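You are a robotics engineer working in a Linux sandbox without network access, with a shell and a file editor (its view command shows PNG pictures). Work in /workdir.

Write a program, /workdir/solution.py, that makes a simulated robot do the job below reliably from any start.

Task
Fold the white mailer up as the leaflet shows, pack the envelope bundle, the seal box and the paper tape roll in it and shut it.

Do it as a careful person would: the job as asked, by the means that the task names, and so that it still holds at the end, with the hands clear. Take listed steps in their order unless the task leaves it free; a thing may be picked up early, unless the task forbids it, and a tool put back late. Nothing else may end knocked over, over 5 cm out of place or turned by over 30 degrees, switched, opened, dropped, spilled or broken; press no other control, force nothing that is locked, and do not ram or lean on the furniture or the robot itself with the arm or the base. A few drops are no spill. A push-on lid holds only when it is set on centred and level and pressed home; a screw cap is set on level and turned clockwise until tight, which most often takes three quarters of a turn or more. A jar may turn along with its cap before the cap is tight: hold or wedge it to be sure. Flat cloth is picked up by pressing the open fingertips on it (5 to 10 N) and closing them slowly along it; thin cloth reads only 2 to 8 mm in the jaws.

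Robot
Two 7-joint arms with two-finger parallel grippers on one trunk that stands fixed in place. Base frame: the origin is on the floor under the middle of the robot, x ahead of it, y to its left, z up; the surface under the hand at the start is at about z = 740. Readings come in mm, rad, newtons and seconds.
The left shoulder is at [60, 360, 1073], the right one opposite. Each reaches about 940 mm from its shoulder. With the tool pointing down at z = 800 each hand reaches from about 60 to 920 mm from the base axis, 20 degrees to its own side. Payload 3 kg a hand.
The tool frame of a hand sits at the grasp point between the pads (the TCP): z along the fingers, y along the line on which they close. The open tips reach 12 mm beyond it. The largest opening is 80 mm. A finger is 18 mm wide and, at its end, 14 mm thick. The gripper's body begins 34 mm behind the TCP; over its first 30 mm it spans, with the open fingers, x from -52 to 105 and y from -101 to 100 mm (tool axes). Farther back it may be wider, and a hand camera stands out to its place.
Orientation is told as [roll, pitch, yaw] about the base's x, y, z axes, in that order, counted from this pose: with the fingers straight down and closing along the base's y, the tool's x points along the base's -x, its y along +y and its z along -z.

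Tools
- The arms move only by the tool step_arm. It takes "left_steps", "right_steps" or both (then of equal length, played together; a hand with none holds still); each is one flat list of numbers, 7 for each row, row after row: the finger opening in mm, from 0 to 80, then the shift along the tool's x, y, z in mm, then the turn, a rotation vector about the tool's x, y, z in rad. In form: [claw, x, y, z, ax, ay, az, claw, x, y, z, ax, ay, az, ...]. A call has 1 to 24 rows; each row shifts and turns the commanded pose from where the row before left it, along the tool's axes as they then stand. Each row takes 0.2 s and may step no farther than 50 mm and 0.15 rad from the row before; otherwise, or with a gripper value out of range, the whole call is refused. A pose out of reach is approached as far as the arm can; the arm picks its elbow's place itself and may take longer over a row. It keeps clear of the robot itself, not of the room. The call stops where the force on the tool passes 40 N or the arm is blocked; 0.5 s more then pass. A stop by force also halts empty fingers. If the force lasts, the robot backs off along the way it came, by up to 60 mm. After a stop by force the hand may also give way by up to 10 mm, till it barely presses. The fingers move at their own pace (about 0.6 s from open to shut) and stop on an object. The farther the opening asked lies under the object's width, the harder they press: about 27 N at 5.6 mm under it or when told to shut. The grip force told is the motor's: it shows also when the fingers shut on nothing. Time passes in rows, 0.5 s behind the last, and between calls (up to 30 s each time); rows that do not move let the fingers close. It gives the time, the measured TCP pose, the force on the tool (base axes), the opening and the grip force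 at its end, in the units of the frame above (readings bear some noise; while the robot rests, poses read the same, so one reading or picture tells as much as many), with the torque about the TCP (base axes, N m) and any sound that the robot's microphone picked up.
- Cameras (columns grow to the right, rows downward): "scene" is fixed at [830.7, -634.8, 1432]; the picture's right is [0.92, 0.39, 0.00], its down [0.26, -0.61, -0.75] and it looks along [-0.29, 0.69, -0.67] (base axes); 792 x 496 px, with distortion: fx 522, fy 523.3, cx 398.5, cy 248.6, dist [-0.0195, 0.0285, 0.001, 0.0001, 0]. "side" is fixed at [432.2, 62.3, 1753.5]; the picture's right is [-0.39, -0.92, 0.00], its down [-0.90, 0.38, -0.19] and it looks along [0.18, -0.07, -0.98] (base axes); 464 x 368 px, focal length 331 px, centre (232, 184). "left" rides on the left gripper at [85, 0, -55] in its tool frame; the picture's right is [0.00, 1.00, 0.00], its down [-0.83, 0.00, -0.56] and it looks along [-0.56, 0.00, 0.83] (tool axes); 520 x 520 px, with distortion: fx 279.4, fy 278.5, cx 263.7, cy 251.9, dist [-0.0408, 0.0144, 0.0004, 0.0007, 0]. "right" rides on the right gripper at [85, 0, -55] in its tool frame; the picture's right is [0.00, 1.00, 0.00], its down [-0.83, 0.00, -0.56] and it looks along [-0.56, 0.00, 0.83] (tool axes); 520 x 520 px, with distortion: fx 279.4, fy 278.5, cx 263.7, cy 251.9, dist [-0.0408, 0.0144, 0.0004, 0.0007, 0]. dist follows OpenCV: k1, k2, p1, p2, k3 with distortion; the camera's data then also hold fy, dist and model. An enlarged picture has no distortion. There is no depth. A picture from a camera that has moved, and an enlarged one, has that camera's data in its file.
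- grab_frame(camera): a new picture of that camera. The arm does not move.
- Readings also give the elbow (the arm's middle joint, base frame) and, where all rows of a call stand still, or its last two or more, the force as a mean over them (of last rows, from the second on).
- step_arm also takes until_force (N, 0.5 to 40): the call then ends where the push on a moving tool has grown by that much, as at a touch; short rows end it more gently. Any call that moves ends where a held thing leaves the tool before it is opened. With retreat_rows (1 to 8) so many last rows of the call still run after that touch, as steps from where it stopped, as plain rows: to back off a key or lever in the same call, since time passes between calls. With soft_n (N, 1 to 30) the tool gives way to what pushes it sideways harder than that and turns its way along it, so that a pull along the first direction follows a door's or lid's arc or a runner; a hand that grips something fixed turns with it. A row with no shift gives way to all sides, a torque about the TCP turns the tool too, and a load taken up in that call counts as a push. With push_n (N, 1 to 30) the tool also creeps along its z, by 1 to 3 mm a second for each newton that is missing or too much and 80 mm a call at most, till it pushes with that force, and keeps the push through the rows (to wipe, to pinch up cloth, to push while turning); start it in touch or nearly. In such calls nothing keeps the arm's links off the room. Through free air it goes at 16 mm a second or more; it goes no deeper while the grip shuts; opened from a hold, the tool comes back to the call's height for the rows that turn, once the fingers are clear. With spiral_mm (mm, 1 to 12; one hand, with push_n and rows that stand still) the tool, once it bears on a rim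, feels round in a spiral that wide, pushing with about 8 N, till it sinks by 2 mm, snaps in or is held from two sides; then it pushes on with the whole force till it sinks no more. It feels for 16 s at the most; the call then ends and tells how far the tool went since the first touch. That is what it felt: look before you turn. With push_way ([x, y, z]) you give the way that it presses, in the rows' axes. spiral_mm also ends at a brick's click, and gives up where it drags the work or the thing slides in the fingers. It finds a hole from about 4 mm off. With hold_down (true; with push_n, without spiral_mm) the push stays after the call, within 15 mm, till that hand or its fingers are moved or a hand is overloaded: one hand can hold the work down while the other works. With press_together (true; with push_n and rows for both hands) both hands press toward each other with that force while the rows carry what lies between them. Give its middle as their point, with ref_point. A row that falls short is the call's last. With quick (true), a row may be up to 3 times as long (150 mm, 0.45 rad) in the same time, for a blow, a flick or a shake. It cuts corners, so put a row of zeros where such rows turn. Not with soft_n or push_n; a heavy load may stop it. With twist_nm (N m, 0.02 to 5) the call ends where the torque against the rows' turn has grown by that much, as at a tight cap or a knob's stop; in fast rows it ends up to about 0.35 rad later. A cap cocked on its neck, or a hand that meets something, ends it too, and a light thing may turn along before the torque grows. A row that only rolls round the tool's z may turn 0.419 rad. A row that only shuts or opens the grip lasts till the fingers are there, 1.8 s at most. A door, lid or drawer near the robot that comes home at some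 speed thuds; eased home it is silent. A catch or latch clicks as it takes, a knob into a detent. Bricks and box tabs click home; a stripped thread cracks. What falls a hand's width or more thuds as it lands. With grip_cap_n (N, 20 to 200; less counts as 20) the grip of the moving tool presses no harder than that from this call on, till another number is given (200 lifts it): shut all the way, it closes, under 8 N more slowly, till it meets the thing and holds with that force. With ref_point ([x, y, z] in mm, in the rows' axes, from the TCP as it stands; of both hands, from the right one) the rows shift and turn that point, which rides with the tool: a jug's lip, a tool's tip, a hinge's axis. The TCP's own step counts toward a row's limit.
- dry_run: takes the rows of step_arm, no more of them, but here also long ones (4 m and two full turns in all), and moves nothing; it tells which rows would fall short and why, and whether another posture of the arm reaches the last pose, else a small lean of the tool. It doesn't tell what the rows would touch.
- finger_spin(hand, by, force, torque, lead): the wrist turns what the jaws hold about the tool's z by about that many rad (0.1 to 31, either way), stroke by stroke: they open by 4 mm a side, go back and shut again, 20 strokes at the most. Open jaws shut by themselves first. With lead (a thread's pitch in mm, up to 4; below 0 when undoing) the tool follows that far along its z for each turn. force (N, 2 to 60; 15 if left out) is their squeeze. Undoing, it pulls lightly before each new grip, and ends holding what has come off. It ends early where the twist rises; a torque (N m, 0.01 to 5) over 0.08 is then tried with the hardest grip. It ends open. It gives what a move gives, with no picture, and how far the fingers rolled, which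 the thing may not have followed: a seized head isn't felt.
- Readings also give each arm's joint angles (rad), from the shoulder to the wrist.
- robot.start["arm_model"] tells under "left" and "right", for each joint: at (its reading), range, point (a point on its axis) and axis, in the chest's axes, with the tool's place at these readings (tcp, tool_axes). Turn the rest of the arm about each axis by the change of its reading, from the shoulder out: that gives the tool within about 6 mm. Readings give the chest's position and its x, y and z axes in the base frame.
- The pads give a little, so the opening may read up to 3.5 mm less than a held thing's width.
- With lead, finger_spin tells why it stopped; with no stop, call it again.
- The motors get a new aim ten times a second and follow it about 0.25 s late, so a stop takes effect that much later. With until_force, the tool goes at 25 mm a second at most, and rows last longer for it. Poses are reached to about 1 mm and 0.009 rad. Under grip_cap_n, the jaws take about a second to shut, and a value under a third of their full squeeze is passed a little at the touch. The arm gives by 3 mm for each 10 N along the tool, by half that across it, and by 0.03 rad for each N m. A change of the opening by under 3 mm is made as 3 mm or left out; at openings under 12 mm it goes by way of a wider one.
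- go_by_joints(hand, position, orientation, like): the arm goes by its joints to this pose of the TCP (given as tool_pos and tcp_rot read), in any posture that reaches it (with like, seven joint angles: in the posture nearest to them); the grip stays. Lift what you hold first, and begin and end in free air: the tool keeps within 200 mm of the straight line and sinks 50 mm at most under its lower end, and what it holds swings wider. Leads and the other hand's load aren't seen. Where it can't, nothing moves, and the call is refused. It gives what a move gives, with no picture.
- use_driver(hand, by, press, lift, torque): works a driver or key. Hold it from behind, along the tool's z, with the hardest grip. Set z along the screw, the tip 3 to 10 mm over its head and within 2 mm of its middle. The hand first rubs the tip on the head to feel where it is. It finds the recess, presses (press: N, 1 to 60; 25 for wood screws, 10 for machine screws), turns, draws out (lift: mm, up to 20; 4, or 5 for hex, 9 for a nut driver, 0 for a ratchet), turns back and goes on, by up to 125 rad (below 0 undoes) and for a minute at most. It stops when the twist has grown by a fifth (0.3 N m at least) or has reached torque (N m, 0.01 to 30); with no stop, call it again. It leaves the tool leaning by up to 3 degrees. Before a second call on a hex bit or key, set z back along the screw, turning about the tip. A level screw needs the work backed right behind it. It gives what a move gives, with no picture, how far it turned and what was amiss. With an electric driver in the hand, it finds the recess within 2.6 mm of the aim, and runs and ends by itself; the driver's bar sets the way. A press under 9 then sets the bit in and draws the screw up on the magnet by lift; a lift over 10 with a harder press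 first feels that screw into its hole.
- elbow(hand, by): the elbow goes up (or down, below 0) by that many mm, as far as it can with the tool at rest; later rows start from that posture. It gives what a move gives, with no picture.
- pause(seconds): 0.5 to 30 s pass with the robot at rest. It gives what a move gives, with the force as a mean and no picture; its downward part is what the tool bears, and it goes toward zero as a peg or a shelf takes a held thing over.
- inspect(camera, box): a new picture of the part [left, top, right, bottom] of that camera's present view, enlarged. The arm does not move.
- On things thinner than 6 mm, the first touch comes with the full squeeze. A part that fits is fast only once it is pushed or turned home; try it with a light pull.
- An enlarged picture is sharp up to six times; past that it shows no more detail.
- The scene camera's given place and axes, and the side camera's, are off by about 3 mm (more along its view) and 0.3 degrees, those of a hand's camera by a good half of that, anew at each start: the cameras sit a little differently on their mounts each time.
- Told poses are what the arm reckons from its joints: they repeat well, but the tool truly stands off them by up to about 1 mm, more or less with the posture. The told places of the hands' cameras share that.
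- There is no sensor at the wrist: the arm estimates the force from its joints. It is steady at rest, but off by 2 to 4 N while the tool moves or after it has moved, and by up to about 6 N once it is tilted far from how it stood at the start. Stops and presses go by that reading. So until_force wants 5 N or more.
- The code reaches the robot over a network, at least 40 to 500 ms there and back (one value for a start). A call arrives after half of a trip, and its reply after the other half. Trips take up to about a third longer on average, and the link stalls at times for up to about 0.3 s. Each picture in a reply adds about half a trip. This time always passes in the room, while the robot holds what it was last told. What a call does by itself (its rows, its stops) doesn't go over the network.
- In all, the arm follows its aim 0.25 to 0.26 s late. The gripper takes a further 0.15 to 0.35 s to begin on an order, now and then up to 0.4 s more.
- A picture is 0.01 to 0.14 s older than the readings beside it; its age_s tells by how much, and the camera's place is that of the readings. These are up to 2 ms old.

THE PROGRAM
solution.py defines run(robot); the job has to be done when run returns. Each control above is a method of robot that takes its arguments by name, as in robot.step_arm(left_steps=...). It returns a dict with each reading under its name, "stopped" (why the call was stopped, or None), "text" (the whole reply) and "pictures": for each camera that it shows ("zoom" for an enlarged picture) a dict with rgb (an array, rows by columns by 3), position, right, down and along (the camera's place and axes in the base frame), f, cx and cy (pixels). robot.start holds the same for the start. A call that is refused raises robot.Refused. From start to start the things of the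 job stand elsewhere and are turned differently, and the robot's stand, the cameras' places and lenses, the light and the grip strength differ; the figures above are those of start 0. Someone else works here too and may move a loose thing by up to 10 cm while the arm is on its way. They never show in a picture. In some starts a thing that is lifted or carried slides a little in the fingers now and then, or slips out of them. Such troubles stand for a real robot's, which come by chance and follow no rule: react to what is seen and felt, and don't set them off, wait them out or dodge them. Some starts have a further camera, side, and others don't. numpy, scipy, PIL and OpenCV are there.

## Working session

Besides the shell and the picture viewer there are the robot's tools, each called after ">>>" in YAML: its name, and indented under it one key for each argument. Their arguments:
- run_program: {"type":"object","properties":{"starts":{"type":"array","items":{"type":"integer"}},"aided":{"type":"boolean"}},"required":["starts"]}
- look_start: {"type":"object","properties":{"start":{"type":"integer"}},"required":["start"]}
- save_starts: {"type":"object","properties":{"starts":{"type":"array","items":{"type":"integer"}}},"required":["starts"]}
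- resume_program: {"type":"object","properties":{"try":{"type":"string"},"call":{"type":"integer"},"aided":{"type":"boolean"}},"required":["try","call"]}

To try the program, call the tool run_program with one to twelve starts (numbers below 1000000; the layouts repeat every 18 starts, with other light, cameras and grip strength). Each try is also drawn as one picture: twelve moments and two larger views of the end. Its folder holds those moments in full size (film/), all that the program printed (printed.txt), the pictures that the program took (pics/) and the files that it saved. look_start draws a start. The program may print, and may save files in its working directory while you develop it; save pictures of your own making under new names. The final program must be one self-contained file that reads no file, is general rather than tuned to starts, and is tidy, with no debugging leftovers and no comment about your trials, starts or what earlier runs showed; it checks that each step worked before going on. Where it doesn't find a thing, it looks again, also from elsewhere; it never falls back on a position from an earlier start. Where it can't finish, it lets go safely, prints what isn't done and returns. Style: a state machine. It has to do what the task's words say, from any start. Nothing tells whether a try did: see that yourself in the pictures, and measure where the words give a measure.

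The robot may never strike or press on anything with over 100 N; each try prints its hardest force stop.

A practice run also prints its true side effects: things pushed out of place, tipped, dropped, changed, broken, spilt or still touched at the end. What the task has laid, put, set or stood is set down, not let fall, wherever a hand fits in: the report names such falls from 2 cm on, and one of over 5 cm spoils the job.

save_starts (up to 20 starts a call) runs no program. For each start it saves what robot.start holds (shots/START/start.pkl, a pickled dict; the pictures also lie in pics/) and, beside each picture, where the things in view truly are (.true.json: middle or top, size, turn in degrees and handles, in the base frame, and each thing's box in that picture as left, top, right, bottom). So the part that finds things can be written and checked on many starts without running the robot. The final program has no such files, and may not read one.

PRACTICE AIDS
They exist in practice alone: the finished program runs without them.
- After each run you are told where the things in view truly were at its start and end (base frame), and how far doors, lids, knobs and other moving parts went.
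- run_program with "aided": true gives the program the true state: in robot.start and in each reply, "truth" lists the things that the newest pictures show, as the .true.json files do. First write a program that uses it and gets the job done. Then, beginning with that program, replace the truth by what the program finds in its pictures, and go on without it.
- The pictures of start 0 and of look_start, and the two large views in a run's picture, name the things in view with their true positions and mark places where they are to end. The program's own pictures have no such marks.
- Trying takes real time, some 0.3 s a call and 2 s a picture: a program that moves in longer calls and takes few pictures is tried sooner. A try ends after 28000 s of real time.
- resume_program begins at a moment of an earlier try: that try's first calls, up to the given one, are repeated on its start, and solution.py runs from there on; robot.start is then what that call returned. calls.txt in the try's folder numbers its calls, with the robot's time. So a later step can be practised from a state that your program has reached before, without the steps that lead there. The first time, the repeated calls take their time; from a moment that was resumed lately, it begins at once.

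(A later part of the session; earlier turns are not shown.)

```bash
cd /workdir && cat src/e_plan.py src/z_dev.py dev/v14.py dev/ed.py dev/res.py dev/mk2.sh
```

```text
# ---------------------------------------------------------------- room to work

SHOULDERS = {'left': vec(60, 360), 'right': vec(60, -360)}
ARM_REACH = 780.0
WALLS_UP = {'front wall': 90, 'back wall': 90}

# The walls are raised with the blank at `flat`, its lid to one side; the rest is done at `upright`, its front wall
# toward the robot. `corners` are where the hands slide it, `parking` where to put the things that are in the way.
Plan = namedtuple('Plan', 'flat upright corners parking')


def footprint(thing, place):
    return place.place([(u, v, 0) for u, v in thing.outline])


def radius_of(thing):
    return np.linalg.norm(thing.outline, axis=1).max()


def patch(frame, u0, u1, v0, v1):
    return frame.place([(u0, v0, 0), (u1, v0, 0), (u1, v1, 0), (u0, v1, 0)])


def overreach(hand, points):
    return np.maximum(0, np.linalg.norm(points[..., :2] - SHOULDERS[hand], axis=-1) - ARM_REACH)


class Table:
    """The table as the first pictures show it: where it is bare, and where something stands that has to stay."""

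    def __init__(self, views, blank, places):
        green = np.any([(greenness(view.sample(MAP_POINTS)) > 0.5) & view.shows(MAP_POINTS) for view in views], 0)
        green = cv2.morphologyEx(np.uint8(green), cv2.MORPH_OPEN, np.ones((3, 3), np.uint8))
        top = cv2.fillPoly(np.zeros_like(green), [cv2.convexHull(cv2.findNonZero(green))], 1) > 0
        loose = distance_to(map_of(blank.outlines())) < 5
        loose |= distance_to(map_of(footprint(thing, place) for thing, place in places.items())) < 12
        self.bare = cv2.morphologyEx(np.uint8(top & (green | loose)), cv2.MORPH_CLOSE, np.ones((5, 5), np.uint8)) > 0
        self.edge = np.median(MAP_POINTS[top.argmax(0), 0, 0][top.any(0)])
        self.to_fixed = distance_to(~self.bare & (MAP_POINTS[..., 0] > self.edge + 10))
        self.to_back = distance_to(~self.bare & (MAP_POINTS[..., 0] > self.edge + 380))

    def back(self, y):
        """How far out the table is bare round this y."""
        blocked = (self.to_back == 0) & (np.abs(MAP_POINTS[..., 1] - y) < 150)
        return MAP_POINTS[..., 0][blocked].min(initial=self.edge + 600)

    def plan(self, blank, places):
        options = [self.weigh(blank, places, y, yaw, far) for y in range(-200, 201, 20) for yaw in (0, 180) for far in HANDS]
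        return min(filter(None, options), key=lambda option: option[0])[1]

    def weigh(self, blank, places, y, yaw, far):
        """The cost and the plan of working round this y, with the blank at `yaw` and the hand `far` in the far corner."""
        lid_way, back = 1 if yaw == 0 else -1, self.back(y)
        flat = about_pivot(vec(max(self.edge + 188, min(back - 240, max(590, self.edge + 195))), y, TABLE), yaw)
        upright = Frame(max(self.edge + 90, min(545, back - 215)), y - lid_way * 20, -90)
        corners = {hand: (lid_way if hand == far else -lid_way, lid_way if hand == 'left' else -lid_way) for hand in HANDS}
        way = slide_way(blank, flat, 30, 8)
        tips = {hand: np.array([in_corner(frame, corners[hand], 7).p for frame in way]) for hand in HANDS}
        if np.min(tips['left'][:, 1] - tips['right'][:, 1]) < 90:
            return None

        walled = blank.folded(WALLS_UP)
        swept = map_of([outline for frame in way for outline in blank.at(frame).outlines()]
                       + [patch(flat.toward(upright, share), -218, 218, -55, 55) for share in np.linspace(0, 1, 12)])
        fingers = map_of([patch(flat, -50, 50, -150, 310), patch(upright, -262, 262, -50, 0)]
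                         + [patch(Frame(*tip[:2], 0), -14, 14, -18, 18) for hand in HANDS for tip in tips[hand]])
        lying = distance_to(map_of(blank.outlines())) < 6
        cost = 0.5 * abs(y) + 0.3 * abs(wrap(yaw - blank.yaw))
        cost += 2 * np.sum((swept & (self.to_fixed < 5) | fingers & (self.to_fixed == 0)) & ~lying)
        cost += sum(10 * overreach(hand, tips[hand]).max() + 500 * (tips[hand][0, 0] < self.edge + 10) for hand in HANDS)
        cost += 10 * overreach(SIDES[lid_way], flat.place((lid_way * 105, -HALF_DEPTH, 0)))

        to_work = distance_to(swept | fingers)
        to_box = distance_to(map_of([patch(upright, -85, 85, -55, 55), patch(upright, -128, 128, 35, 55)]))
        staying = {thing: place for thing, place in places.items() if map_at(to_box, place.origin) > 125
                   and to_work[map_of([footprint(thing, place)])].min(initial=99) > 8}
        parking = {}
        for thing in places:
            if thing not in staying:
                spot, lack = self.parking_spot(thing, places, places | parking, to_work, to_box, upright.origin[1])
                parking[thing] = spot
                cost += 40 + 20 * lack
        return cost, Plan(flat, upright, corners, parking)

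    def parking_spot(self, thing, places, taken, to_work, to_box, middle):
        """The nearest place out of the way, on the thing's own side, and by how many mm it lacks room."""
        points, radius, start = MAP_POINTS[::3, ::3], radius_of(thing), places[thing].origin
        hand = 'left' if start[1] > middle else 'right'
        room = [to_work[::3, ::3] - radius - 14, to_box[::3, ::3] - 135, self.to_fixed[::3, ::3] - radius - 6,
                self.to_back[::3, ::3] - 75, points[..., 0] - self.edge - radius - 6, -overreach(hand, points + 30 * EX),
                (points[..., 1] - middle) * np.sign(start[1] - middle) - 120]
        room += [np.linalg.norm(points - place.origin, axis=-1) - radius - radius_of(other) - 32
                 for other, place in taken.items() if other != thing]
        lack = -np.minimum(np.min(room, 0), 0)
        best = np.unravel_index(np.argmin(20 * lack + 0.1 * np.linalg.norm(points - start, axis=-1)), lack.shape)
        return Frame(*points[best][:2], 0), lack[best]

    def grasp(self, thing, place, hand, others, mailer):
        """The way round to take a thing that keeps the hand's body off what stands tall and its fingers off `others`."""
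        to_others, options = distance_to(map_of(others + mailer.outlines())), []
        to_tall = np.minimum(self.to_back, distance_to(map_of(o for o in mailer.outlines() if o[:, 2].max() > TABLE + 30)) + 5)
        for turn in range(0, 360, 30 if thing.colour == 'blue' else 90):
            frame = Frame(*place.origin[:2], place.yaw + turn)
            width = np.ptp(frame.local(footprint(thing, place))[:, 0])
            body = frame.place([(u, v - thing.reach, 0) for u, v in ((-101, 0), (-60, 0), (60, 0), (101, 0), (0, -108), (0, 35))])
            tips = frame.place([(way * (width / 2 + out), 0, 0) for way in (-1, 1) for out in (13, 27)])
            heading = wrap(frame.yaw - 90 - (150 if hand == 'left' else 210))
            cost = abs(heading) + 200 * (abs(heading) > 85) + 5 * np.sum(np.maximum(0, 30 - map_at(to_tall, body)))
            cost += 20 * np.sum(np.maximum(0, 13 - map_at(to_others, tips))) + 1e4 * (width > 62)
            options.append((cost, Grasp(frame, width, thing.reach)))
        return min(options, key=lambda option: option[0])[1]


# ======== DEV
import builtins, pickle, sys, zlib, base64, time
np.set_printoptions(precision=1,suppress=True,linewidth=200)
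_log=open('log.txt','w'); _rec=open('rec.pkl','wb')
def log(*a): builtins.print(*a,file=_log,flush=True)
def print(*a): builtins.print(*a); log('PRINT',*a)
def rec(kind,**k): pickle.dump((kind,_N[0],k),_rec); _rec.flush()
_call=Arms.call; _N=[0]; _CAM={}; VERB=[True]; OVERRIDE=[False]; _TR={}; _FRESH={}; _POS={}; STOP_AT=[None]
def tname(n): return n.replace('white mailer ','').replace('tuck flap','tuck').replace('wall top','rim').replace('lid wing','wing')
def truth(r):
    return {tname(t['name']):t for t in r.get('truth',[]) or []}
def abbr(n): return ('G' if 'gusset' in n else '')+''.join(w[0] for w in n.split())
def tline(r):
    T=truth(r); m=T.get('white mailer')
    return f"{m and (m['centre'][:2],m['yaw'],m['tilt'])} "+' '.join(f"{abbr(n)}={t['now']:.0f}" for n,t in sorted(T.items()) if 'now' in t and abs(t['now'])>1.5)
def _dcall(self,name,**k):
    _N[0]+=1
    try: r=_call(self,name,**k)
    except Trouble as e:
        log('REFUSED',e); raise
    T=truth(r); _TR.update(T); _FRESH.update(T)
    for n in ['white mailer']+[t.name for t in THINGS]:
        if n in T:
            c=vec(*T[n]['centre'],T[n]['yaw'],T[n]['tilt'])
            if n in _POS and n!='white mailer' and np.abs(c-_POS[n]).max()>2.5: log(f'   ~ {n} {c}')
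            if n not in _POS or np.abs(c-_POS[n]).max()>2.5: _POS[n]=c
    if name=='go_by_joints': log(f"[{_N[0]}] {r['time_s']:.0f}s go_by_joints",k['hand'],vec(*k['like']),vec(*r[k['hand']+'_joint angles']),r['stopped'] or '')
    if 'left_tool_pos' in r and name in('step_arm','pause') and VERB[0]:
        f=sys._getframe(1); names=[]
        while f:
            if type(f.f_locals.get('self')).__name__ not in('Arms','NoneType') and f.f_code.co_name not in('<lambda>','<dictcomp>','<listcomp>'): names.append(f'{f.f_code.co_name}:{f.f_lineno}')
            f=f.f_back
        hs=[h for h in HANDS if h+'_steps' in k]
        rec('joints',at=names[0] if names else '',hs=hs,**{h:(r[h+'_joint angles'],r[h+'_elbow'],r[h+'_tool_pos'],r[h+'_tcp_rot']) for h in HANDS})
        log(f"[{_N[0]}] {r['time_s']:.0f}s {names[0] if names else ''} "+' '.join(f"{h[0].upper()}{vec(*r[h+'_tool_pos']).round().astype(int)}F{vec(*r[h+'_wrist_force']).round().astype(int)}o{r[h+'_opening']:.0f}" for h in hs),'|',tline(r),('STOP '+r['stopped'][:110]) if r['stopped'] and 'as much as was asked' not in r['stopped'] else '',[l for l in r['text'].split('\n') if 'click' in l or 'thud' in l or 'sound' in l] or '')
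    return r
Arms.call=_dcall
def mt(m): return (*map(float,m.origin[:2]),float(m.yaw),{k:float(v) for k,v in m.folds.items()})
def vt(v): return ({k:x for k,x in v.picture.items() if k!='rgb'},(v.picture['rgb'].shape,int(v.picture['rgb'].sum())),v.hand,{k:tuple(p) for k,p in v.hands.items()},v.green,v.err)
_vinit=View.__init__; _mount=View.mount
def _dv(self,picture,hand,hands,green): self.green=green; _vinit(self,picture,hand,hands,green)
def _dm(self,e): self.err=np.array(e); _mount(self,e)
View.__init__=_dv; View.mount=_dm
def tmailer(m):
    t=_FRESH.get('white mailer')
    if not t: return None
    return Mailer(*t['centre'][:2],t['yaw'],m.folds|{n:_FRESH[n]['now'] for n in PANELS if n in _FRESH and 'now' in _FRESH[n]})
def cmp(m):
    t=tmailer(m)
    if not t: return f'({m.origin[0]:.0f},{m.origin[1]:.0f},{m.yaw:.0f}) '+' '.join(f'{abbr(n)}={a:.0f}' for n,a in m.folds.items() if abs(a)>1.5)
    d=m.origin-t.origin
    return f'd=({d[0]:.1f},{d[1]:.1f},{wrap(m.yaw-t.yaw):.1f}) '+' '.join(f"{abbr(n)}={a:.0f}/{t.folds[n]:.0f}"+('!!' if abs(a-t.folds[n])>8 else '') for n,a in m.folds.items() if abs(a-t.folds[n])>2.5)
_track=track
def track(views,mailer,bare,changed):
    t0=time.process_time(); m=_track(views,mailer,bare,changed); t=tmailer(m)
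    log(f'  TRACK {[abbr(n) for n in changed]} share={support(views,m,bare)[1]:.2f} {time.process_time()-t0:.1f}s',cmp(m))
    rec('track',views=[vt(v) for v in views],prior=mt(mailer),changed=dict(changed),truth=t and mt(t),got=mt(m),seen=list(_FRESH))
    return t if OVERRIDE[0] and t else m
_confirm=Job.confirm
def _dconfirm(self,box,hands):
    _FRESH.clear(); views=[]; snap=self.eyes.snap
    self.eyes.snap=lambda *a: views.append(snap(*a)) or views[-1]
    try: _confirm(self,box,hands)
    except Trouble:
        t=tmailer(box)
        if not(OVERRIDE[0] and t and np.linalg.norm(t.origin-box.origin)<5): raise
        log('  (confirm overridden)')
    finally:
        del self.eyes.snap; t=tmailer(box)
        log(f'  CONFIRM share={support(views,box,self.table.bare,4)[1]:.2f}',cmp(box)); rec('confirm',views=[vt(v) for v in views],prior=mt(box),truth=t and mt(t))
Job.confirm=_dconfirm
_look=Job.look
def _dlook(self,*a):
    _FRESH.clear(); return _look(self,*a)
Job.look=_dlook
_spot=spot_thing
_lies=lies_in
def lies_in(view,thing,m,base):
    r=_lies(view,thing,m,base); t=_TR.get(thing.name); log('  INSIDE',thing.colour,r,t and (m.local(t['centre']),t['tilt'])); return r
def spot_thing(views,thing,near,radius,base=0):
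    p=_spot(views,thing,near,radius); t=_TR.get(thing.name)
    log(f'  SPOT {thing.colour} r={radius} base={base:.0f}',p and (p.origin[:2].round(1),round(float(p.yaw))),t and (t['centre'],t['yaw'],t['tilt']))
    rec('spot',views=[vt(v) for v in views],thing=thing.name,near=near,radius=radius,base=base,truth=t)
    return p
def _wrap_state(name):
    f=getattr(Job,name)
    def g(self):
        if name==STOP_AT[0]: raise SystemExit
        d={k:v for k,v in self.__dict__.items() if k not in('arms','eyes','folder','packer','table','mailer','plan','places','packed','carried')}
        fr=lambda f:(*map(float,f.origin[:2]),float(f.yaw))
        if self.table:
            d['_']=dict(mailer=mt(self.mailer),plan=(fr(self.plan.flat),fr(self.plan.upright),self.plan.corners,{t.name:fr(p) for t,p in self.plan.parking.items()}),places={t.name:fr(p) for t,p in self.places.items()},packed=len(self.packed),table=zlib.compress(pickle.dumps({k:(np.uint8(np.minimum(v,255)) if k.startswith('to_') else v) for k,v in self.table.__dict__.items()})),errors=self.eyes.errors,green=self.eyes.green,aim={h:tuple(p) for h,p in self.arms.aim.items()})
        rec('state',name=name,job=d); log(f'STATE {name} @{_N[0]} side={self.side} held={self.held} t={self.arms.reply["time_s"]:.0f}')
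        r=f(self)
        if name=='calibrate': log('  CALIB',cmp(self.mailer),*self.eyes.errors.values())
        if name=='survey': log('  SURVEY',cmp(self.mailer),'flat',fr(self.plan.flat),'up',fr(self.plan.upright),self.plan.corners,{t.colour:fr(p) for t,p in self.plan.parking.items()})
        return r
    setattr(Job,name,g)
for _n in STEPS: _wrap_state(_n)
def restore(job,blob,n):
    d=pickle.loads(base64.b64decode(blob)); e=d.pop('_'); job.__dict__.update(d); by={t.name:t for t in THINGS}; _N[0]=n
    job.mailer=Mailer(*e['mailer']); p=e['plan']; job.plan=Plan(Frame(*p[0]),Frame(*p[1]),p[2],{by[k]:Frame(*v) for k,v in p[3].items()})
    job.places={by[k]:Frame(*v) for k,v in e['places'].items()}; job.packed=list(THINGS[:e['packed']])
    job.table=Table.__new__(Table); job.table.__dict__.update({k:(np.float32(v) if k.startswith('to_') else v) for k,v in pickle.loads(zlib.decompress(e['table'])).items()})
    job.eyes.errors,job.eyes.green=e['errors'],e['green']; job.arms.aim={h:Pose(*p) for h,p in e['aim'].items()}
def look(A,p,w=130,cam='scene'):
    c=_CAM.get(cam) or A.call('grab_frame',camera=cam)['pictures'][cam]; _CAM[cam]=c; d=np.asarray(p)-c['position']; z=d@c['along']
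    u,v=c['cx']+c['f']*d@c['right']/z,c['cy']+c['f']*d@c['down']/z; k=c['f']*w/z
    return A.call('inspect',camera=cam,box=[u-k,v-k*.63,u+k,v+k*.63])
exec(open('/workdir/dev/vlib.py').read())
def sticks_up(views,mailer,bare,lid):
    shut=fit(views,mailer.folded({'lid':91,'tuck':88}),bare,{},(4,2))
    out=[]
    for view in views:
        pts=shut.place([[(u,*on_tuck(a,0,r)) for a in lid for r in (-3,-8,-13,-18)] for u in (-70,70)])
        free=np.isinf(shut.first_hit(view.eye,pts-EZ*1.5))&view.shows(pts)&map_at(bare,view.on_plane(pts))
        out.append((int(free.sum()),int((free&(greenness(view.sample(pts))<0.5)).sum())))
    return out
for d in sorted(glob.glob('/workdir/runs/054*')):
    d=d.split('/')[-1]; R=records(d); bare=rbare(R)
    for kind,n,k in R:
        if kind=='track' and k['prior'][3]['lid']>60 and len(k['views'])==2:
            V=[rview(d,v) for v in k['views']]; m=Mailer(*k['got'])
            print(d,n,'%.0f %.0f'%(m.folds['lid'],m.folds['tuck']),[sticks_up(V,m,bare,a) for a in ([86],[84],[82],[80],range(60,80,4))])
def sub(p,*pairs):
    p='/workdir/src/'+p; s=open(p).read()
    for a,b in pairs:
        if isinstance(a,tuple): a=s[s.index(a[0]):s.index(a[1],s.index(a[0]))]
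        assert s.count(a)==1,(a,s.count(a))
        s=s.replace(a,b)
    open(p,'w').write(s)
# usage: res.py RUNDIR CALL [extra python] -> builds solution.py that restores the job at that call
import sys,pickle,base64,os
d,n=sys.argv[1],int(sys.argv[2]); f=open(f'/workdir/runs/{d}/rec.pkl','rb')
while True:
    kind,N,k=pickle.load(f)
    if kind=='state' and N==n: break
open('/workdir/dev/_res.py','w').write(f"{' '.join(sys.argv[3:])}\ndef run(robot):\n    job=Job(robot); restore(job,{base64.b64encode(pickle.dumps(k['job']))!r},{n}); job.run({k['name']!r})\n")
os.system('/workdir/dev/mk2.sh dev/_res.py'); print(k['name'])
#!/bin/sh
cd /workdir; cat src/[a-y]_*.py src/z_dev.py "$@" > solution.py; python3 -c "import ast;ast.parse(open('/workdir/solution.py').read())"
```

```bash
cd /workdir && cat src/f_job.py
```

```text
# ---------------------------------------------------------------- the job

MIDDLE = vec(600, -50, TABLE)       # of the part of the table that the hands reach
OTHER = {'left': 'right', 'right': 'left'}
LOOKS = {1: (52, 38, 340), 2: (70, 36, 420)}        # with so many hands: heading outward, slant and distance
LOW_LOOK = (85, 52, 350)            # shows whether the lid lies flush
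STEPS = {'survey': 'finding the blank and the three things', 'park': 'making room', 'align': 'laying the blank straight',
         'calibrate': 'measuring the blank',
         'start_lid': 'lifting the lid', 'start_front': 'lifting the front wall', 'raise_back': 'raising the back wall',
         'raise_front': 'raising the front wall', 'turn': 'turning the mailer', 'ears': 'folding the ears in',
         'start_side': 'lifting the sides', 'roll_side': 'locking the sides', 'pack': 'packing the three things',
         'wings': 'folding the wings', 'tuck': 'folding the tuck', 'shut': 'shutting the lid'}


class GiveUp(Exception):
    """A step has failed too often."""


class Job:
    """The state machine. Each state is a method: it checks on the last measurement whether its step is done,
    and names the next state if so; else it acts, and comes up again after a new look."""

    def __init__(self, robot):
        self.arms = Arms(robot)
        self.eyes = Eyes(self.arms)
        self.folder = Folder(self.arms, self.confirm)
        self.packer = Packer(self.arms)
        self.mailer = self.table = self.plan = None
        self.places, self.packed = {}, []
        self.side = 1               # the side being worked: its hand works, the other one holds
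        self.locked = set()
        self.level = 0.0            # of the table beside the side being worked
        self.started = False        # whether that side has just been lifted a little
        self.held = None            # the hand that pinches the front wall, and its grip
        self.pressing = None        # the hand that presses on a rim
        self.carried = None         # the hand that carries a thing, and its grasp
        self.before = None          # after an action, till the next look: the earlier angles of the folds it worked
        self.calibrated = False
        self.tries = Counter()

    def run(self, state='survey'):
        try:
            while state != 'done':
                try:
                    if self.before is not None:
                        self.look()
                    state = getattr(self, state)()
                except Trouble as trouble:
                    print(f'While {STEPS[state]}: {trouble}.')
                    self.attempt('getting over a trouble', 14)
                    self.back_off()
            print('The mailer is folded, packed and shut.')
        except GiveUp as reason:
            self.back_off()
            print(f'Given up on {reason}. Not done:', ', '.join(list(STEPS.values())[list(STEPS).index(state):]) + '.')

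    def attempt(self, what, limit=4):
        self.tries[what] += 1
        if self.tries[what] > limit:
            raise GiveUp(what)

    def expect(self, folds):
        """Note what the coming action should do to the mailer; the next look measures it."""
        box, self.mailer = self.mailer, self.mailer.folded(folds)
        swaying = ['back wall', 'lid'] if box.folds['back wall'] > 45 and not self.locked else []
        self.before = {name: box.folds[name] for name in swaying + list(folds)}
        return box

    def begin(self, what, folds, leaning=None):
        """Count the try and get the arms ready; the hand that will lean far to its side keeps its elbow up."""
        self.attempt(what)
        for hand in self.free_hands():
            self.arms.set_elbow(hand, 0 if hand == leaning else ELBOW_OUT)
        return self.expect(folds)

    def free_hands(self):
        return [hand for hand in HANDS if hand != self.pressing and not (self.held and hand == self.held[0])]

    @property
    def worker(self):
        return SIDES[self.side]

    @property
    def holder(self):
        return SIDES[-self.side]

    def panel(self, name):
        return f'{SIDES[self.side]} {name}'

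    def fold(self, name):
        return self.mailer.folds[self.panel(name)]

    # Looking.

    def look(self):
        """Measure the mailer with the hands that are free; if it is not where it was, search for it."""
        hands = self.free_hands()
        points, earlier = (np.vstack(mailer.outlines()) for mailer in (self.mailer, self.mailer.folded(self.before)))
        moved = np.linalg.norm(points - earlier, axis=1) > 1
        parts = np.vstack([points, earlier[moved]]), points[moved]
        middle = np.mean([(part.min(0) + part.max(0)) / 2 for part in parts if len(part)], 0)
        look = LOW_LOOK if self.mailer.folds['lid'] > 60 else LOOKS[len(hands)]
        for turn in (0, 20, -20):
            heading, slant, distance = np.add(look, (turn, 0, 0))
            self.arms.travel({hand: Eyes.viewpoint(middle, 180 - OUTWARD[hand] * heading, slant, distance) for hand in hands})
            for hand in hands:
                self.arms.set_elbow(hand, ELBOW_OUT)
            finds = [self.measure(hands, self.mailer)]
            if finds[0][0] < SURE:
                wide = [self.eyes.snap(hand) for hand in hands]
                finds.append(self.measure(hands, locate(wide, self.mailer, 160, range(-60, 61, 4))))
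            share, found = max(finds, key=lambda find: find[0])
            if share > LIKELY:
                self.mailer, self.before = self.mailer.at(found).folded({name: found.folds[name] for name in self.before}), None
                return
        raise Trouble('the mailer is not to be seen')

    def measure(self, hands, guess):
        """The share of the mailer's edges that enlarged pictures show near `guess`, and the mailer as they show it."""
        points = np.vstack(guess.outlines() + guess.folded(self.before).outlines())
        views = [self.eyes.snap(hand, points) for hand in hands]
        found = track(views, guess, self.table.bare, self.before)
        return support(views, found, self.table.bare)[1], found

    def confirm(self, box, hands):
        """From close by: is the mailer still where the hands are about to take it?"""
        views = [self.eyes.snap(hand) for hand in hands]
        if support(views, box, self.table.bare, 4)[1] < STILL_THERE:
            self.mailer, self.before = box, {}
            raise Trouble('the mailer has been moved')

    def overviews(self):
        """Pictures of the whole table, each time from a slightly different place."""
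        self.attempt('searching the table', 16)
        x, y = ((440, 225), (500, 300), (400, 170))[(self.tries['searching the table'] - 1) % 3]
        self.arms.travel({hand: Pose(vec(x, OUTWARD[hand] * y - 35, TABLE + 380), attitude(180), 80) for hand in HANDS}, 300)
        return [self.eyes.snap(hand) for hand in HANDS]

    def search(self, thing):
        """Find a thing that is not where it was."""
        near = self.places[thing].origin
        hand = self.hand_for(near)
        self.arms.travel({hand: Eyes.viewpoint(near, 180 - OUTWARD[hand] * 30, 18, 340)})
        place = spot_thing([self.eyes.snap(hand)], thing, near, 200)
        for _ in range(3):
            place = place or spot_thing(self.overviews(), thing, MIDDLE, 480)
        if place is None:
            raise Trouble(f'the {thing.name} is not to be seen')
        return place

    def inside(self, thing, height):
        """Does the thing lie in the mailer?"""
        box, hand = self.mailer, self.hand_for(self.mailer.origin)
        self.stand_aside([OTHER[hand]])
        self.arms.travel({hand: Eyes.viewpoint(box.origin, 180 - OUTWARD[hand] * 20, 8, 340)})
        return lies_in(self.eyes.snap(hand, patch(box, -90, 90, -60, 60)), thing, box, height)

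    # Holding and letting go.

    def astray(self):
        goal = self.plan.upright
        return np.linalg.norm(self.mailer.origin - goal.origin) > 25 or abs(wrap(self.mailer.yaw - goal.yaw)) > 10

    def pinch(self, grip):
        """Have the holder pinch the front wall; returns whether it did so already."""
        if self.held == (self.holder, grip) and self.arms.measured(self.holder).opening > 1:
            return True
        if self.held or self.pressing:
            self.let_go()
        else:
            self.folder.pinch_front(self.begin(f'holding the front wall {grip[0]} mm from its middle', {}), self.holder, grip)
            self.held = self.holder, grip
        return False

    def carry(self, folds):
        """Bring the pinched mailer to where the work is done."""
        self.attempt(STEPS['turn'], 8)
        box = self.expect({})
        self.mailer = box.at(self.plan.upright).folded(folds)
        self.folder.carry(box, self.plan.upright, *self.held)

    def hold(self, grip):
        """Have the mailer pinched where the work is done; returns whether it was so already."""
        if not self.pinch(grip):
            return False
        if self.astray():
            self.carry({})
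            return False
        return True

    def let_go(self):
        if self.held:
            (hand, grip), self.held = self.held, None
            self.expect({})
            self.stand_aside([OTHER[hand]])
            self.folder.let_go_front(hand, grip)
        if self.pressing:
            hand, self.pressing = self.pressing, None
            self.stand_aside([OTHER[hand]])
            self.arms.lift_off(hand)

    def stand_aside(self, hands):
        y = self.mailer.origin[1] if self.mailer else MIDDLE[1]
        self.arms.travel({hand: Pose(vec(450, y + OUTWARD[hand] * 330, TABLE + 290), attitude(180 - OUTWARD[hand] * 30), 80)
                          for hand in hands})

    def back_off(self):
        """After a trouble: set down what is carried, open the hands and take them clear, the upper one first."""
        arms, carried = self.arms, self.carried
        self.held = self.pressing = self.carried = None
        if self.table and self.before is None:
            self.before = {}
        for hand in sorted(HANDS, key=lambda hand: -arms.measured(hand).p[2]):
            arms.sync(hand)
            try:
                if carried and carried[0] == hand and abs(arms.measured(hand).opening - carried[1].width) < 6:
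                    self.packer.lower(hand)
                pose = arms.aim[hand].opened(min(80, arms.measured(hand).opening + 25))
                if pose.p[2] < TABLE + 240:
                    arms.move(hand, pose, pose, pose.shifted(EZ * 10 - pose.R[:, 2] * 50), step=10)
                self.stand_aside([hand])
            except Trouble as trouble:
                print(f'While backing off: {trouble}.')

    def hand_for(self, point):
        middle = self.mailer.origin[1] if self.locked else self.plan.upright.origin[1]
        return 'left' if point[1] > middle else 'right'

    def take(self, thing):
        """Pick a thing up, aiming at it anew from close above."""
        others = [footprint(other, place) for other, place in self.places.items() if other not in (thing, *self.packed)]
        for _ in range(4):
            hand = self.hand_for(self.places[thing].origin)
            aimed = self.table.grasp(thing, self.places[thing], hand, others, self.mailer)
            self.stand_aside([OTHER[hand]])
            self.packer.hover(hand, aimed)
            seen = spot_thing([self.eyes.snap(hand)], thing, aimed.frame.origin, 30)
            self.places[thing] = seen or self.search(thing)
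            grasp = self.table.grasp(thing, self.places[thing], hand, others, self.mailer)
            if seen and np.linalg.norm(seen.origin - aimed.frame.origin) < 12 and abs(wrap(grasp.frame.yaw - aimed.frame.yaw)) < 35:
                self.carried = hand, grasp
                self.packer.pick(hand, grasp)
                return hand, grasp
        raise Trouble(f'the {thing.name} does not stay in place')

    # The states.

    def survey(self):
        self.attempt(STEPS['survey'], 10)
        anywhere = np.ones(MAP_POINTS.shape[:2], bool)
        views = self.overviews()
        blank = fit(views, locate(views, Mailer(*MIDDLE[:2], 0), 260, range(0, 360, 5)), anywhere, {}, (10, 5, 3))
        x, y, _ = blank.place(PIVOT)
        self.arms.travel({hand: Pose(vec(x, y + OUTWARD[hand] * 160, TABLE + 310), attitude(180 - OUTWARD[hand] * 90, -15), 80)
                          for hand in HANDS}, 300)
        views += [self.eyes.snap(hand) for hand in HANDS]
        blank = self.eyes.calibrate(views, blank, anywhere)
        if min(support(pair, blank, anywhere)[1] for pair in (views[:2], views[2:])) < LIKELY:
            raise Trouble('the blank is not to be seen')
        places = {thing: spot_thing(views[2:], thing, MIDDLE, 480) or spot_thing(views[:2], thing, MIDDLE, 480) for thing in THINGS}
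        for thing, place in places.items():
            if place is None:
                raise Trouble(f'the {thing.name} is not to be seen')
        self.mailer, self.places, self.table = blank, places, Table(views, blank, places)
        self.plan = self.table.plan(blank, places)
        self.side = 1 if self.plan.flat.yaw else -1
        return 'park' if self.plan.parking else 'align'

    def park(self):
        self.attempt(STEPS['park'], 7)
        thing, spot = next(iter(self.plan.parking.items()))
        hand, grasp = self.take(thing)
        self.packer.put_down(hand, grasp, Frame(*spot.origin[:2], -90 - OUTWARD[hand] * 30))
        self.carried = None
        return 'survey'

    def align(self):
        x, y, _ = np.abs(self.mailer.origin - self.plan.flat.origin)
        if x < 10 and y < 20 and abs(wrap(self.mailer.yaw - self.plan.flat.yaw)) < 4:
            return 'start_lid' if self.calibrated else 'calibrate'
        blank = self.begin(STEPS['align'], {})
        self.mailer = blank.at(self.plan.flat)
        self.folder.slide(blank, self.plan.flat, self.plan.corners)
        return 'align'

    def calibrate(self):
        """See the flat blank from the postures of the later looks, and from close by."""
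        blank, views = self.begin(STEPS['calibrate'], {}), []
        for hand in HANDS:
            self.stand_aside([OTHER[hand]])
            for heading, slant, distance in (*LOOKS.values(), (100, 20, 190), (0, 20, 190)):
                self.arms.travel({hand: Eyes.viewpoint(blank.place(PIVOT), 180 - OUTWARD[hand] * heading, slant, distance)}, 120)
                views.append(self.eyes.snap(hand, np.vstack(blank.outlines())))
        blank = self.eyes.calibrate(views, blank, self.table.bare)
        if min(support([view], blank, self.table.bare)[1] for view in views) < LIKELY:
            self.eyes.errors = {hand: np.zeros(6) for hand in HANDS}
            raise Trouble('the pictures of the blank do not agree')
        self.mailer, self.before, self.calibrated = blank, None, True
        return 'align'

    def start_lid(self):
        if self.mailer.height('tuck') > 5:
            return 'start_front'
        firmer = self.tries[STEPS['start_lid']]
        self.folder.start_lid(self.begin(STEPS['start_lid'], {'back wall': 0, 'lid': 4}), self.holder, self.worker, firmer)
        return 'start_lid'

    def start_front(self):
        if self.mailer.height('front wall') > 9:
            return 'raise_back'
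        firmer = self.tries[STEPS['start_front']]
        self.folder.start_front(self.begin(STEPS['start_front'], {'front wall': 17}), self.worker, self.holder, self.side, firmer)
        return 'start_front'

    def raise_back(self):
        if self.mailer.folds['back wall'] > 82:
            return 'raise_front'
        box = self.begin(STEPS['raise_back'], {'back wall': 91, 'lid': 9, 'right back ear': -19, 'left back ear': -19})
        self.folder.raise_back(box, self.holder, self.worker, self.side)
        return 'raise_back'

    def raise_front(self):
        if self.mailer.folds['front wall'] > 75:
            return 'turn'
        box = self.begin(STEPS['raise_front'], {'front wall': 86, 'right front ear': -8, 'left front ear': -8})
        self.folder.raise_front(box, self.worker, self.holder, self.side)
        return 'raise_front'

    def turn(self):
        if not self.astray():
            return 'ears'
        self.pinch(end_grip(-self.side))
        if self.held:
            self.carry({'back wall': 84, 'front wall': 89})
        return 'turn'

    def ears(self):
        for name, way, rest in (('front ear', FRONT_EAR_WAY, 92), ('back ear', BACK_EAR_WAY, 85)):
            if self.fold(name) < 72:
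                if self.hold(end_grip(-self.side)):
                    box = self.begin('folding the ' + self.panel(name), {self.panel(name): rest})
                    self.folder.fold_ear(box, self.worker, self.side, way)
                return 'ears'
        return 'start_side'

    def start_side(self):
        if self.mailer.height(self.panel('inner wall')) > (3.5 if self.started else 12):
            return 'roll_side'
        if self.hold(end_grip(-self.side)):
            what = 'lifting the ' + self.panel('side')
            box = self.begin(what, {self.panel('outer wall'): 0.5, self.panel('rim'): 7})
            self.level = self.folder.start_side(box, self.worker, self.side, self.tries[what] - 1)
            self.started = True
        return 'start_side'

    def roll_side(self):
        if self.side in self.locked:
            self.side = -self.side
            return 'ears' if len(self.locked) < 2 else 'pack'
        if not self.hold(end_grip(-self.side)):
            return 'roll_side'
        chain = [self.panel(name) for name in ('outer wall', 'rim', 'inner wall')]
        box = self.begin('locking the ' + self.panel('side'), dict.fromkeys(chain, 90))
        self.before |= dict.fromkeys(chain, 0)
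        self.started = False
        if box.folds[chain[0]] > 70:
            self.folder.straddle_side(box, self.worker, self.side)
        else:
            self.folder.roll_side(box, self.worker, self.side, self.level)
        if not self.folder.lock_side(box, self.worker, self.side):
            return 'start_side'
        self.locked.add(self.side)
        self.mailer = self.mailer.folded(dict.fromkeys(['back wall', 'front wall', self.panel('back ear'), self.panel('front ear')], 89))
        self.before = {'lid': box.folds['lid']}
        return 'roll_side'

    def pack(self):
        if len(self.packed) == len(THINGS):
            self.expect({})
            return 'wings'
        if self.held:
            self.let_go()
            return 'pack'
        thing, height = THINGS[len(self.packed)], CARD + sum(thing.height for thing in self.packed)
        if self.tries['packing the ' + thing.name] and self.inside(thing, height):
            self.packed.append(thing)
            return 'pack'
        box = self.begin('packing the ' + thing.name, {})
        hand, grasp = self.take(thing)
        self.packer.bring(hand, grasp, box, -OUTWARD[hand])
        self.confirm(box, [OTHER[hand]])
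        self.packer.lay(hand, grasp, box, -OUTWARD[hand], thing.seat, height)
        self.carried = None
        return 'pack'

    def wings(self):
        if self.fold('wing') > 80:
            self.side = -self.side
            if self.fold('wing') <= 80:
                return 'wings'
            self.side = 1 if self.mailer.origin[1] < 0 else -1
            return 'tuck'
        if self.hold(middle_grip(-self.side)):
            box = self.begin('folding the ' + self.panel('wing'), {self.panel('wing'): 97}, self.worker)
            self.folder.fold_wing(box, self.worker, self.side)
        return 'wings'

    def press_rim(self):
        """Have the holder press on its rim; returns whether it did so already."""
        if self.pressing:
            return True
        if self.astray() and self.mailer.folds['lid'] < 20:
            self.hold(middle_grip(-self.side))
        elif self.held:
            self.let_go()
        else:
            self.folder.hold_rim(self.begin('holding the rim', {}, self.holder), self.holder, -self.side)
            self.pressing = self.holder
        return False

    def tuck(self):
        if self.mailer.folds['tuck'] > 45:
            return 'shut'
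        if self.press_rim():
            box = self.begin(STEPS['tuck'], {'lid': -11, 'tuck': 60})
            self.folder.bend_tuck(box, self.worker, self.side, box.folds['lid'])
        return 'tuck'

    def shut(self):
        if self.mailer.folds['lid'] > 85:
            self.stand_aside(HANDS)
            return 'done'
        if self.press_rim():
            box = self.begin(STEPS['shut'], {'lid': 90, 'tuck': 90})
            if box.folds['lid'] > 66:
                self.folder.press_lid_home(box, self.worker, self.side)
            else:
                self.folder.shut_lid(box, self.worker, self.side, box.folds['lid'], box.folds['tuck'])
            self.let_go()
        return 'shut'


def run(robot):
    Job(robot).run()
```

```bash
cd /workdir; ls dev runs | head -150; cat dev/vlib.py dev/B dev/P dev/stats.py dev/locks.py
```

```text
dev:
B
L
P
S
c1.py
c2.py
c3.py
c4.py
c5.py
c6.py
cam.py
chk.py
e1.py
e10.py
e11.py
e12.py
e13.py
e14.py
e15.py
e16.py
e17.py
e18.py
e2.py
e20.py
e21.py
e22.py
e23.py
e24.py
e25.py
e26.py
e27.py
e28.py
e29.py
e3.py
e30.py
e31.py
e32.py
e33.py
e34.py
e4.py
e5.py
e6.py
e60.py
e61.py
e7.py
e8.py
e9.py
ed.py
geo.py
j.py
k2.py
kin.py
ksim.py
lib.py
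locks.py
map.py
mk.sh
mk2.sh
mont.py
o1.py
o2.py
ops.py
ov.py
piv.py
res.py
src_050
src_053
src_054
stats.py
v1.py
v10.py
v11.py
v12.py
v13.py
v14.py
v2.py
v3.py
v4.py
v5.py
v6.py
v7.py
v8.py
v9.py
vlib.py

runs:
002_start7
003_start7
004_start2
005_start0
006_start0
007_start0
008_start0
009_start2
010_start2
011_start5
012_start5
013_start5
014_start5
015_start5
016_start5
017_start2
018_start2
019_start2
020_start5
021_start5
022_start5
023_start5
024_start5
025_start5
026_start5
027_start5
028_start5
029_start5
030_start0
031_start0
032_start0
033_start0
034_start0
035_start0
036_start0
037_start0
038_start0
039_start0
040_start0
041_start0
042_start0
043_start0
044_start0
045_start1
045_start10
045_start12
045_start16
045_start3
045_start6
046_start0
047_start1
048_start0
049_start0
050_start1
050_start3
051_start3
052_start1
052_start2
052_start4
052_start5
052_start7
052_start8
053_start108
import glob,pickle,time,sys,json,os
from PIL import Image
SRC="".join(open(f).read() for f in sorted(glob.glob(os.environ.get("SRC","/workdir/src")+"/[a-y]_*.py"))); exec(SRC)
np.set_printoptions(precision=2,suppress=True,linewidth=200)
def mkview(x,green=None):
    tag,h,pic,hands,tr=x[:5]
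    return View(pic,h,{k:Pose(*v) for k,v in hands.items()},table_green(pic['rgb']) if green is None else green)
def overlay(view,mailer,bare=None,reach=2,S=2):
    im=cv2.resize(view.picture['rgb'],None,fx=S,fy=S,interpolation=cv2.INTER_CUBIC)
    for o in mailer.outlines():
        p=np.stack(view.pixels(o),-1)*S-.5
        cv2.polylines(im,[(p*16).astype(np.int32)],True,(255,0,255),1,cv2.LINE_AA,4)
    if bare is not None:
        e=find_edges(view,mailer,bare,reach); P=mailer.edges()[0][e.samples]
        for p in np.stack(view.pixels(P),-1)*S: cv2.circle(im,tuple(p.astype(int)),2,(255,255,0),-1)
    return im
def save(ims,cols=2,f='/workdir/pics/m.png',w=None):
    if w: ims=[cv2.resize(i,(w,int(w*i.shape[0]/i.shape[1])),interpolation=cv2.INTER_AREA) for i in ims]
    H=max(i.shape[0] for i in ims); W=max(i.shape[1] for i in ims); M=np.zeros((H*-(-len(ims)//cols),W*cols,3),np.uint8)
    for k,i in enumerate(ims): M[k//cols*H:k//cols*H+i.shape[0],k%cols*W:k%cols*W+i.shape[1]]=i
    Image.fromarray(M).save(f)
def records(d):
    f=open(f'/workdir/runs/{d}/rec.pkl','rb'); out=[]
    try:
        while True: out.append(pickle.load(f))
    except (EOFError,pickle.UnpicklingError): return out
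_PICS={}
def rview(d,v):
    if d not in _PICS:
        _PICS[d]={}
        for f in glob.glob(f'/workdir/runs/{d}/pics/*.png'):
            a=np.array(Image.open(f).convert('RGB')); _PICS[d][a.shape,int(a.sum())]=f
    pic,key,hand,hands,green,err=v
    V=View(dict(pic,rgb=np.array(Image.open(_PICS[d][key]).convert('RGB'))),hand,{k:Pose(*p) for k,p in hands.items()},green); V.mount(err); return V
def rbare(R):
    import zlib
    return [pickle.loads(zlib.decompress(k['job']['_']['table']))['bare'] for kind,n,k in R if kind=='state' and '_' in k['job']][-1]
#!/bin/sh
# brief log of a run dir
grep -v '^\[\|^   ~\|^STATE' /workdir/runs/$1*/log.txt -h | sed -E 's/array\(//; s/ +/ /g' | cut -c1-${2:-150}
#!/bin/sh
# part of a log: dev/P run fromcall tocall
awk -v a=$2 -v b=$3 '/^\[[0-9]+\]/{n=substr($1,2,length($1)-2)+0} n>=a&&n<=b' /workdir/runs/$1*/log.txt | grep -v 'feel_table\|look:\|stand_aside' | sed -E 's/ (bw|fw|[lr]fe|[lr]be|[lr]iw|[lr]ow|[lr]r)=(8[7-9]|9[0-2])\b//g; s/\.0\b//g; s/ +/ /g' | cut -c1-${4:-200}
import re,sys,glob,numpy as np
for d in sorted(glob.glob(f'/workdir/runs/{sys.argv[1]}*')):
    L=open(d+'/log.txt').read().split('\n')
    tr=[(float(m[1]),*map(float,m[2].split(','))) for l in L if (m:=re.search(r'TRACK .* share=([\d.]+) .*d=\(([^)]*)\)',l))]
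    cf=[float(m[1]) for l in L if (m:=re.search(r'CONFIRM share=([\d.]+)',l))]
    tr=np.array(tr).reshape(-1,4)
    print(d.split('/')[-1],len(tr),'share min %.2f'%tr[:,0].min(),'dxy p90 %.1f max %.1f'%(np.percentile(np.hypot(tr[:,1],tr[:,2]),90),np.hypot(tr[:,1],tr[:,2]).max()),'yaw max %.1f'%abs(tr[:,3]).max(),'confirm min %.2f'%min(cf))
    last=None
    for l in L:
        if '!!' in l and 'TRACK' in l: print('    ',l[:150])
        if l.startswith('PRINT While') or 'Given' in l or ('SPOT' in l and 'None' in l): print('    ',l[:150])
        m=re.search(r'^\[(\d+)\] \S+ (\S+) .*\| \(\[([-\d.]+), ([-\d.]+)\], ([-\d.]+)',l)
        if m:
            p=np.array([float(m[i]) for i in (3,4,5)])
            if last is not None and (np.hypot(*(p-last)[:2])>6 or abs((p[2]-last[2]+180)%360-180)>4) and not re.match('slide|carry',m[2]): print('     move',m[1],m[2],last,p)
            last=p
import re,sys,glob
for d in sorted(glob.glob(f'/workdir/runs/{sys.argv[1]}*')):
    out=None; tr=''
    for l in open(d+'/log.txt'):
        if 'TRACK' in l: tr=re.search(r'd=\(([^)]*)\)',l); tr=tr and tr[1]
        if l.startswith('STATE'):
            if out: print(d[-8:],*out)
            out=None
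        m=re.match(r'\[\d+\] \S+ (roll_side|lock_side):(\d+) ([LR])\[ *(\S+) +(\S+) +(\d+)\]F\[(.*?)\]o(\d+) \| \(.*, ([\d.]+)\) (.*)',l)
        if m:
            s=m[3].lower(); A=dict(re.findall(r'(\w+)=(-?\d+)',m[10])); g=lambda k:A.get(s+k,'?')
            if out is None: out=[m[3],f'({tr})']; n=0
            if m[1]=='roll_side': last=f"o{m[8]}:{g('r')}/{g('iw')}t{float(m[9]):.0f}"
            else:
                if n==0: out.append(last)
                n+=1; out.append(f"z{int(m[6])-740}o{m[8]}:{g('r')}/{g('iw')}"+('*' if 'click' in l else ''))
```

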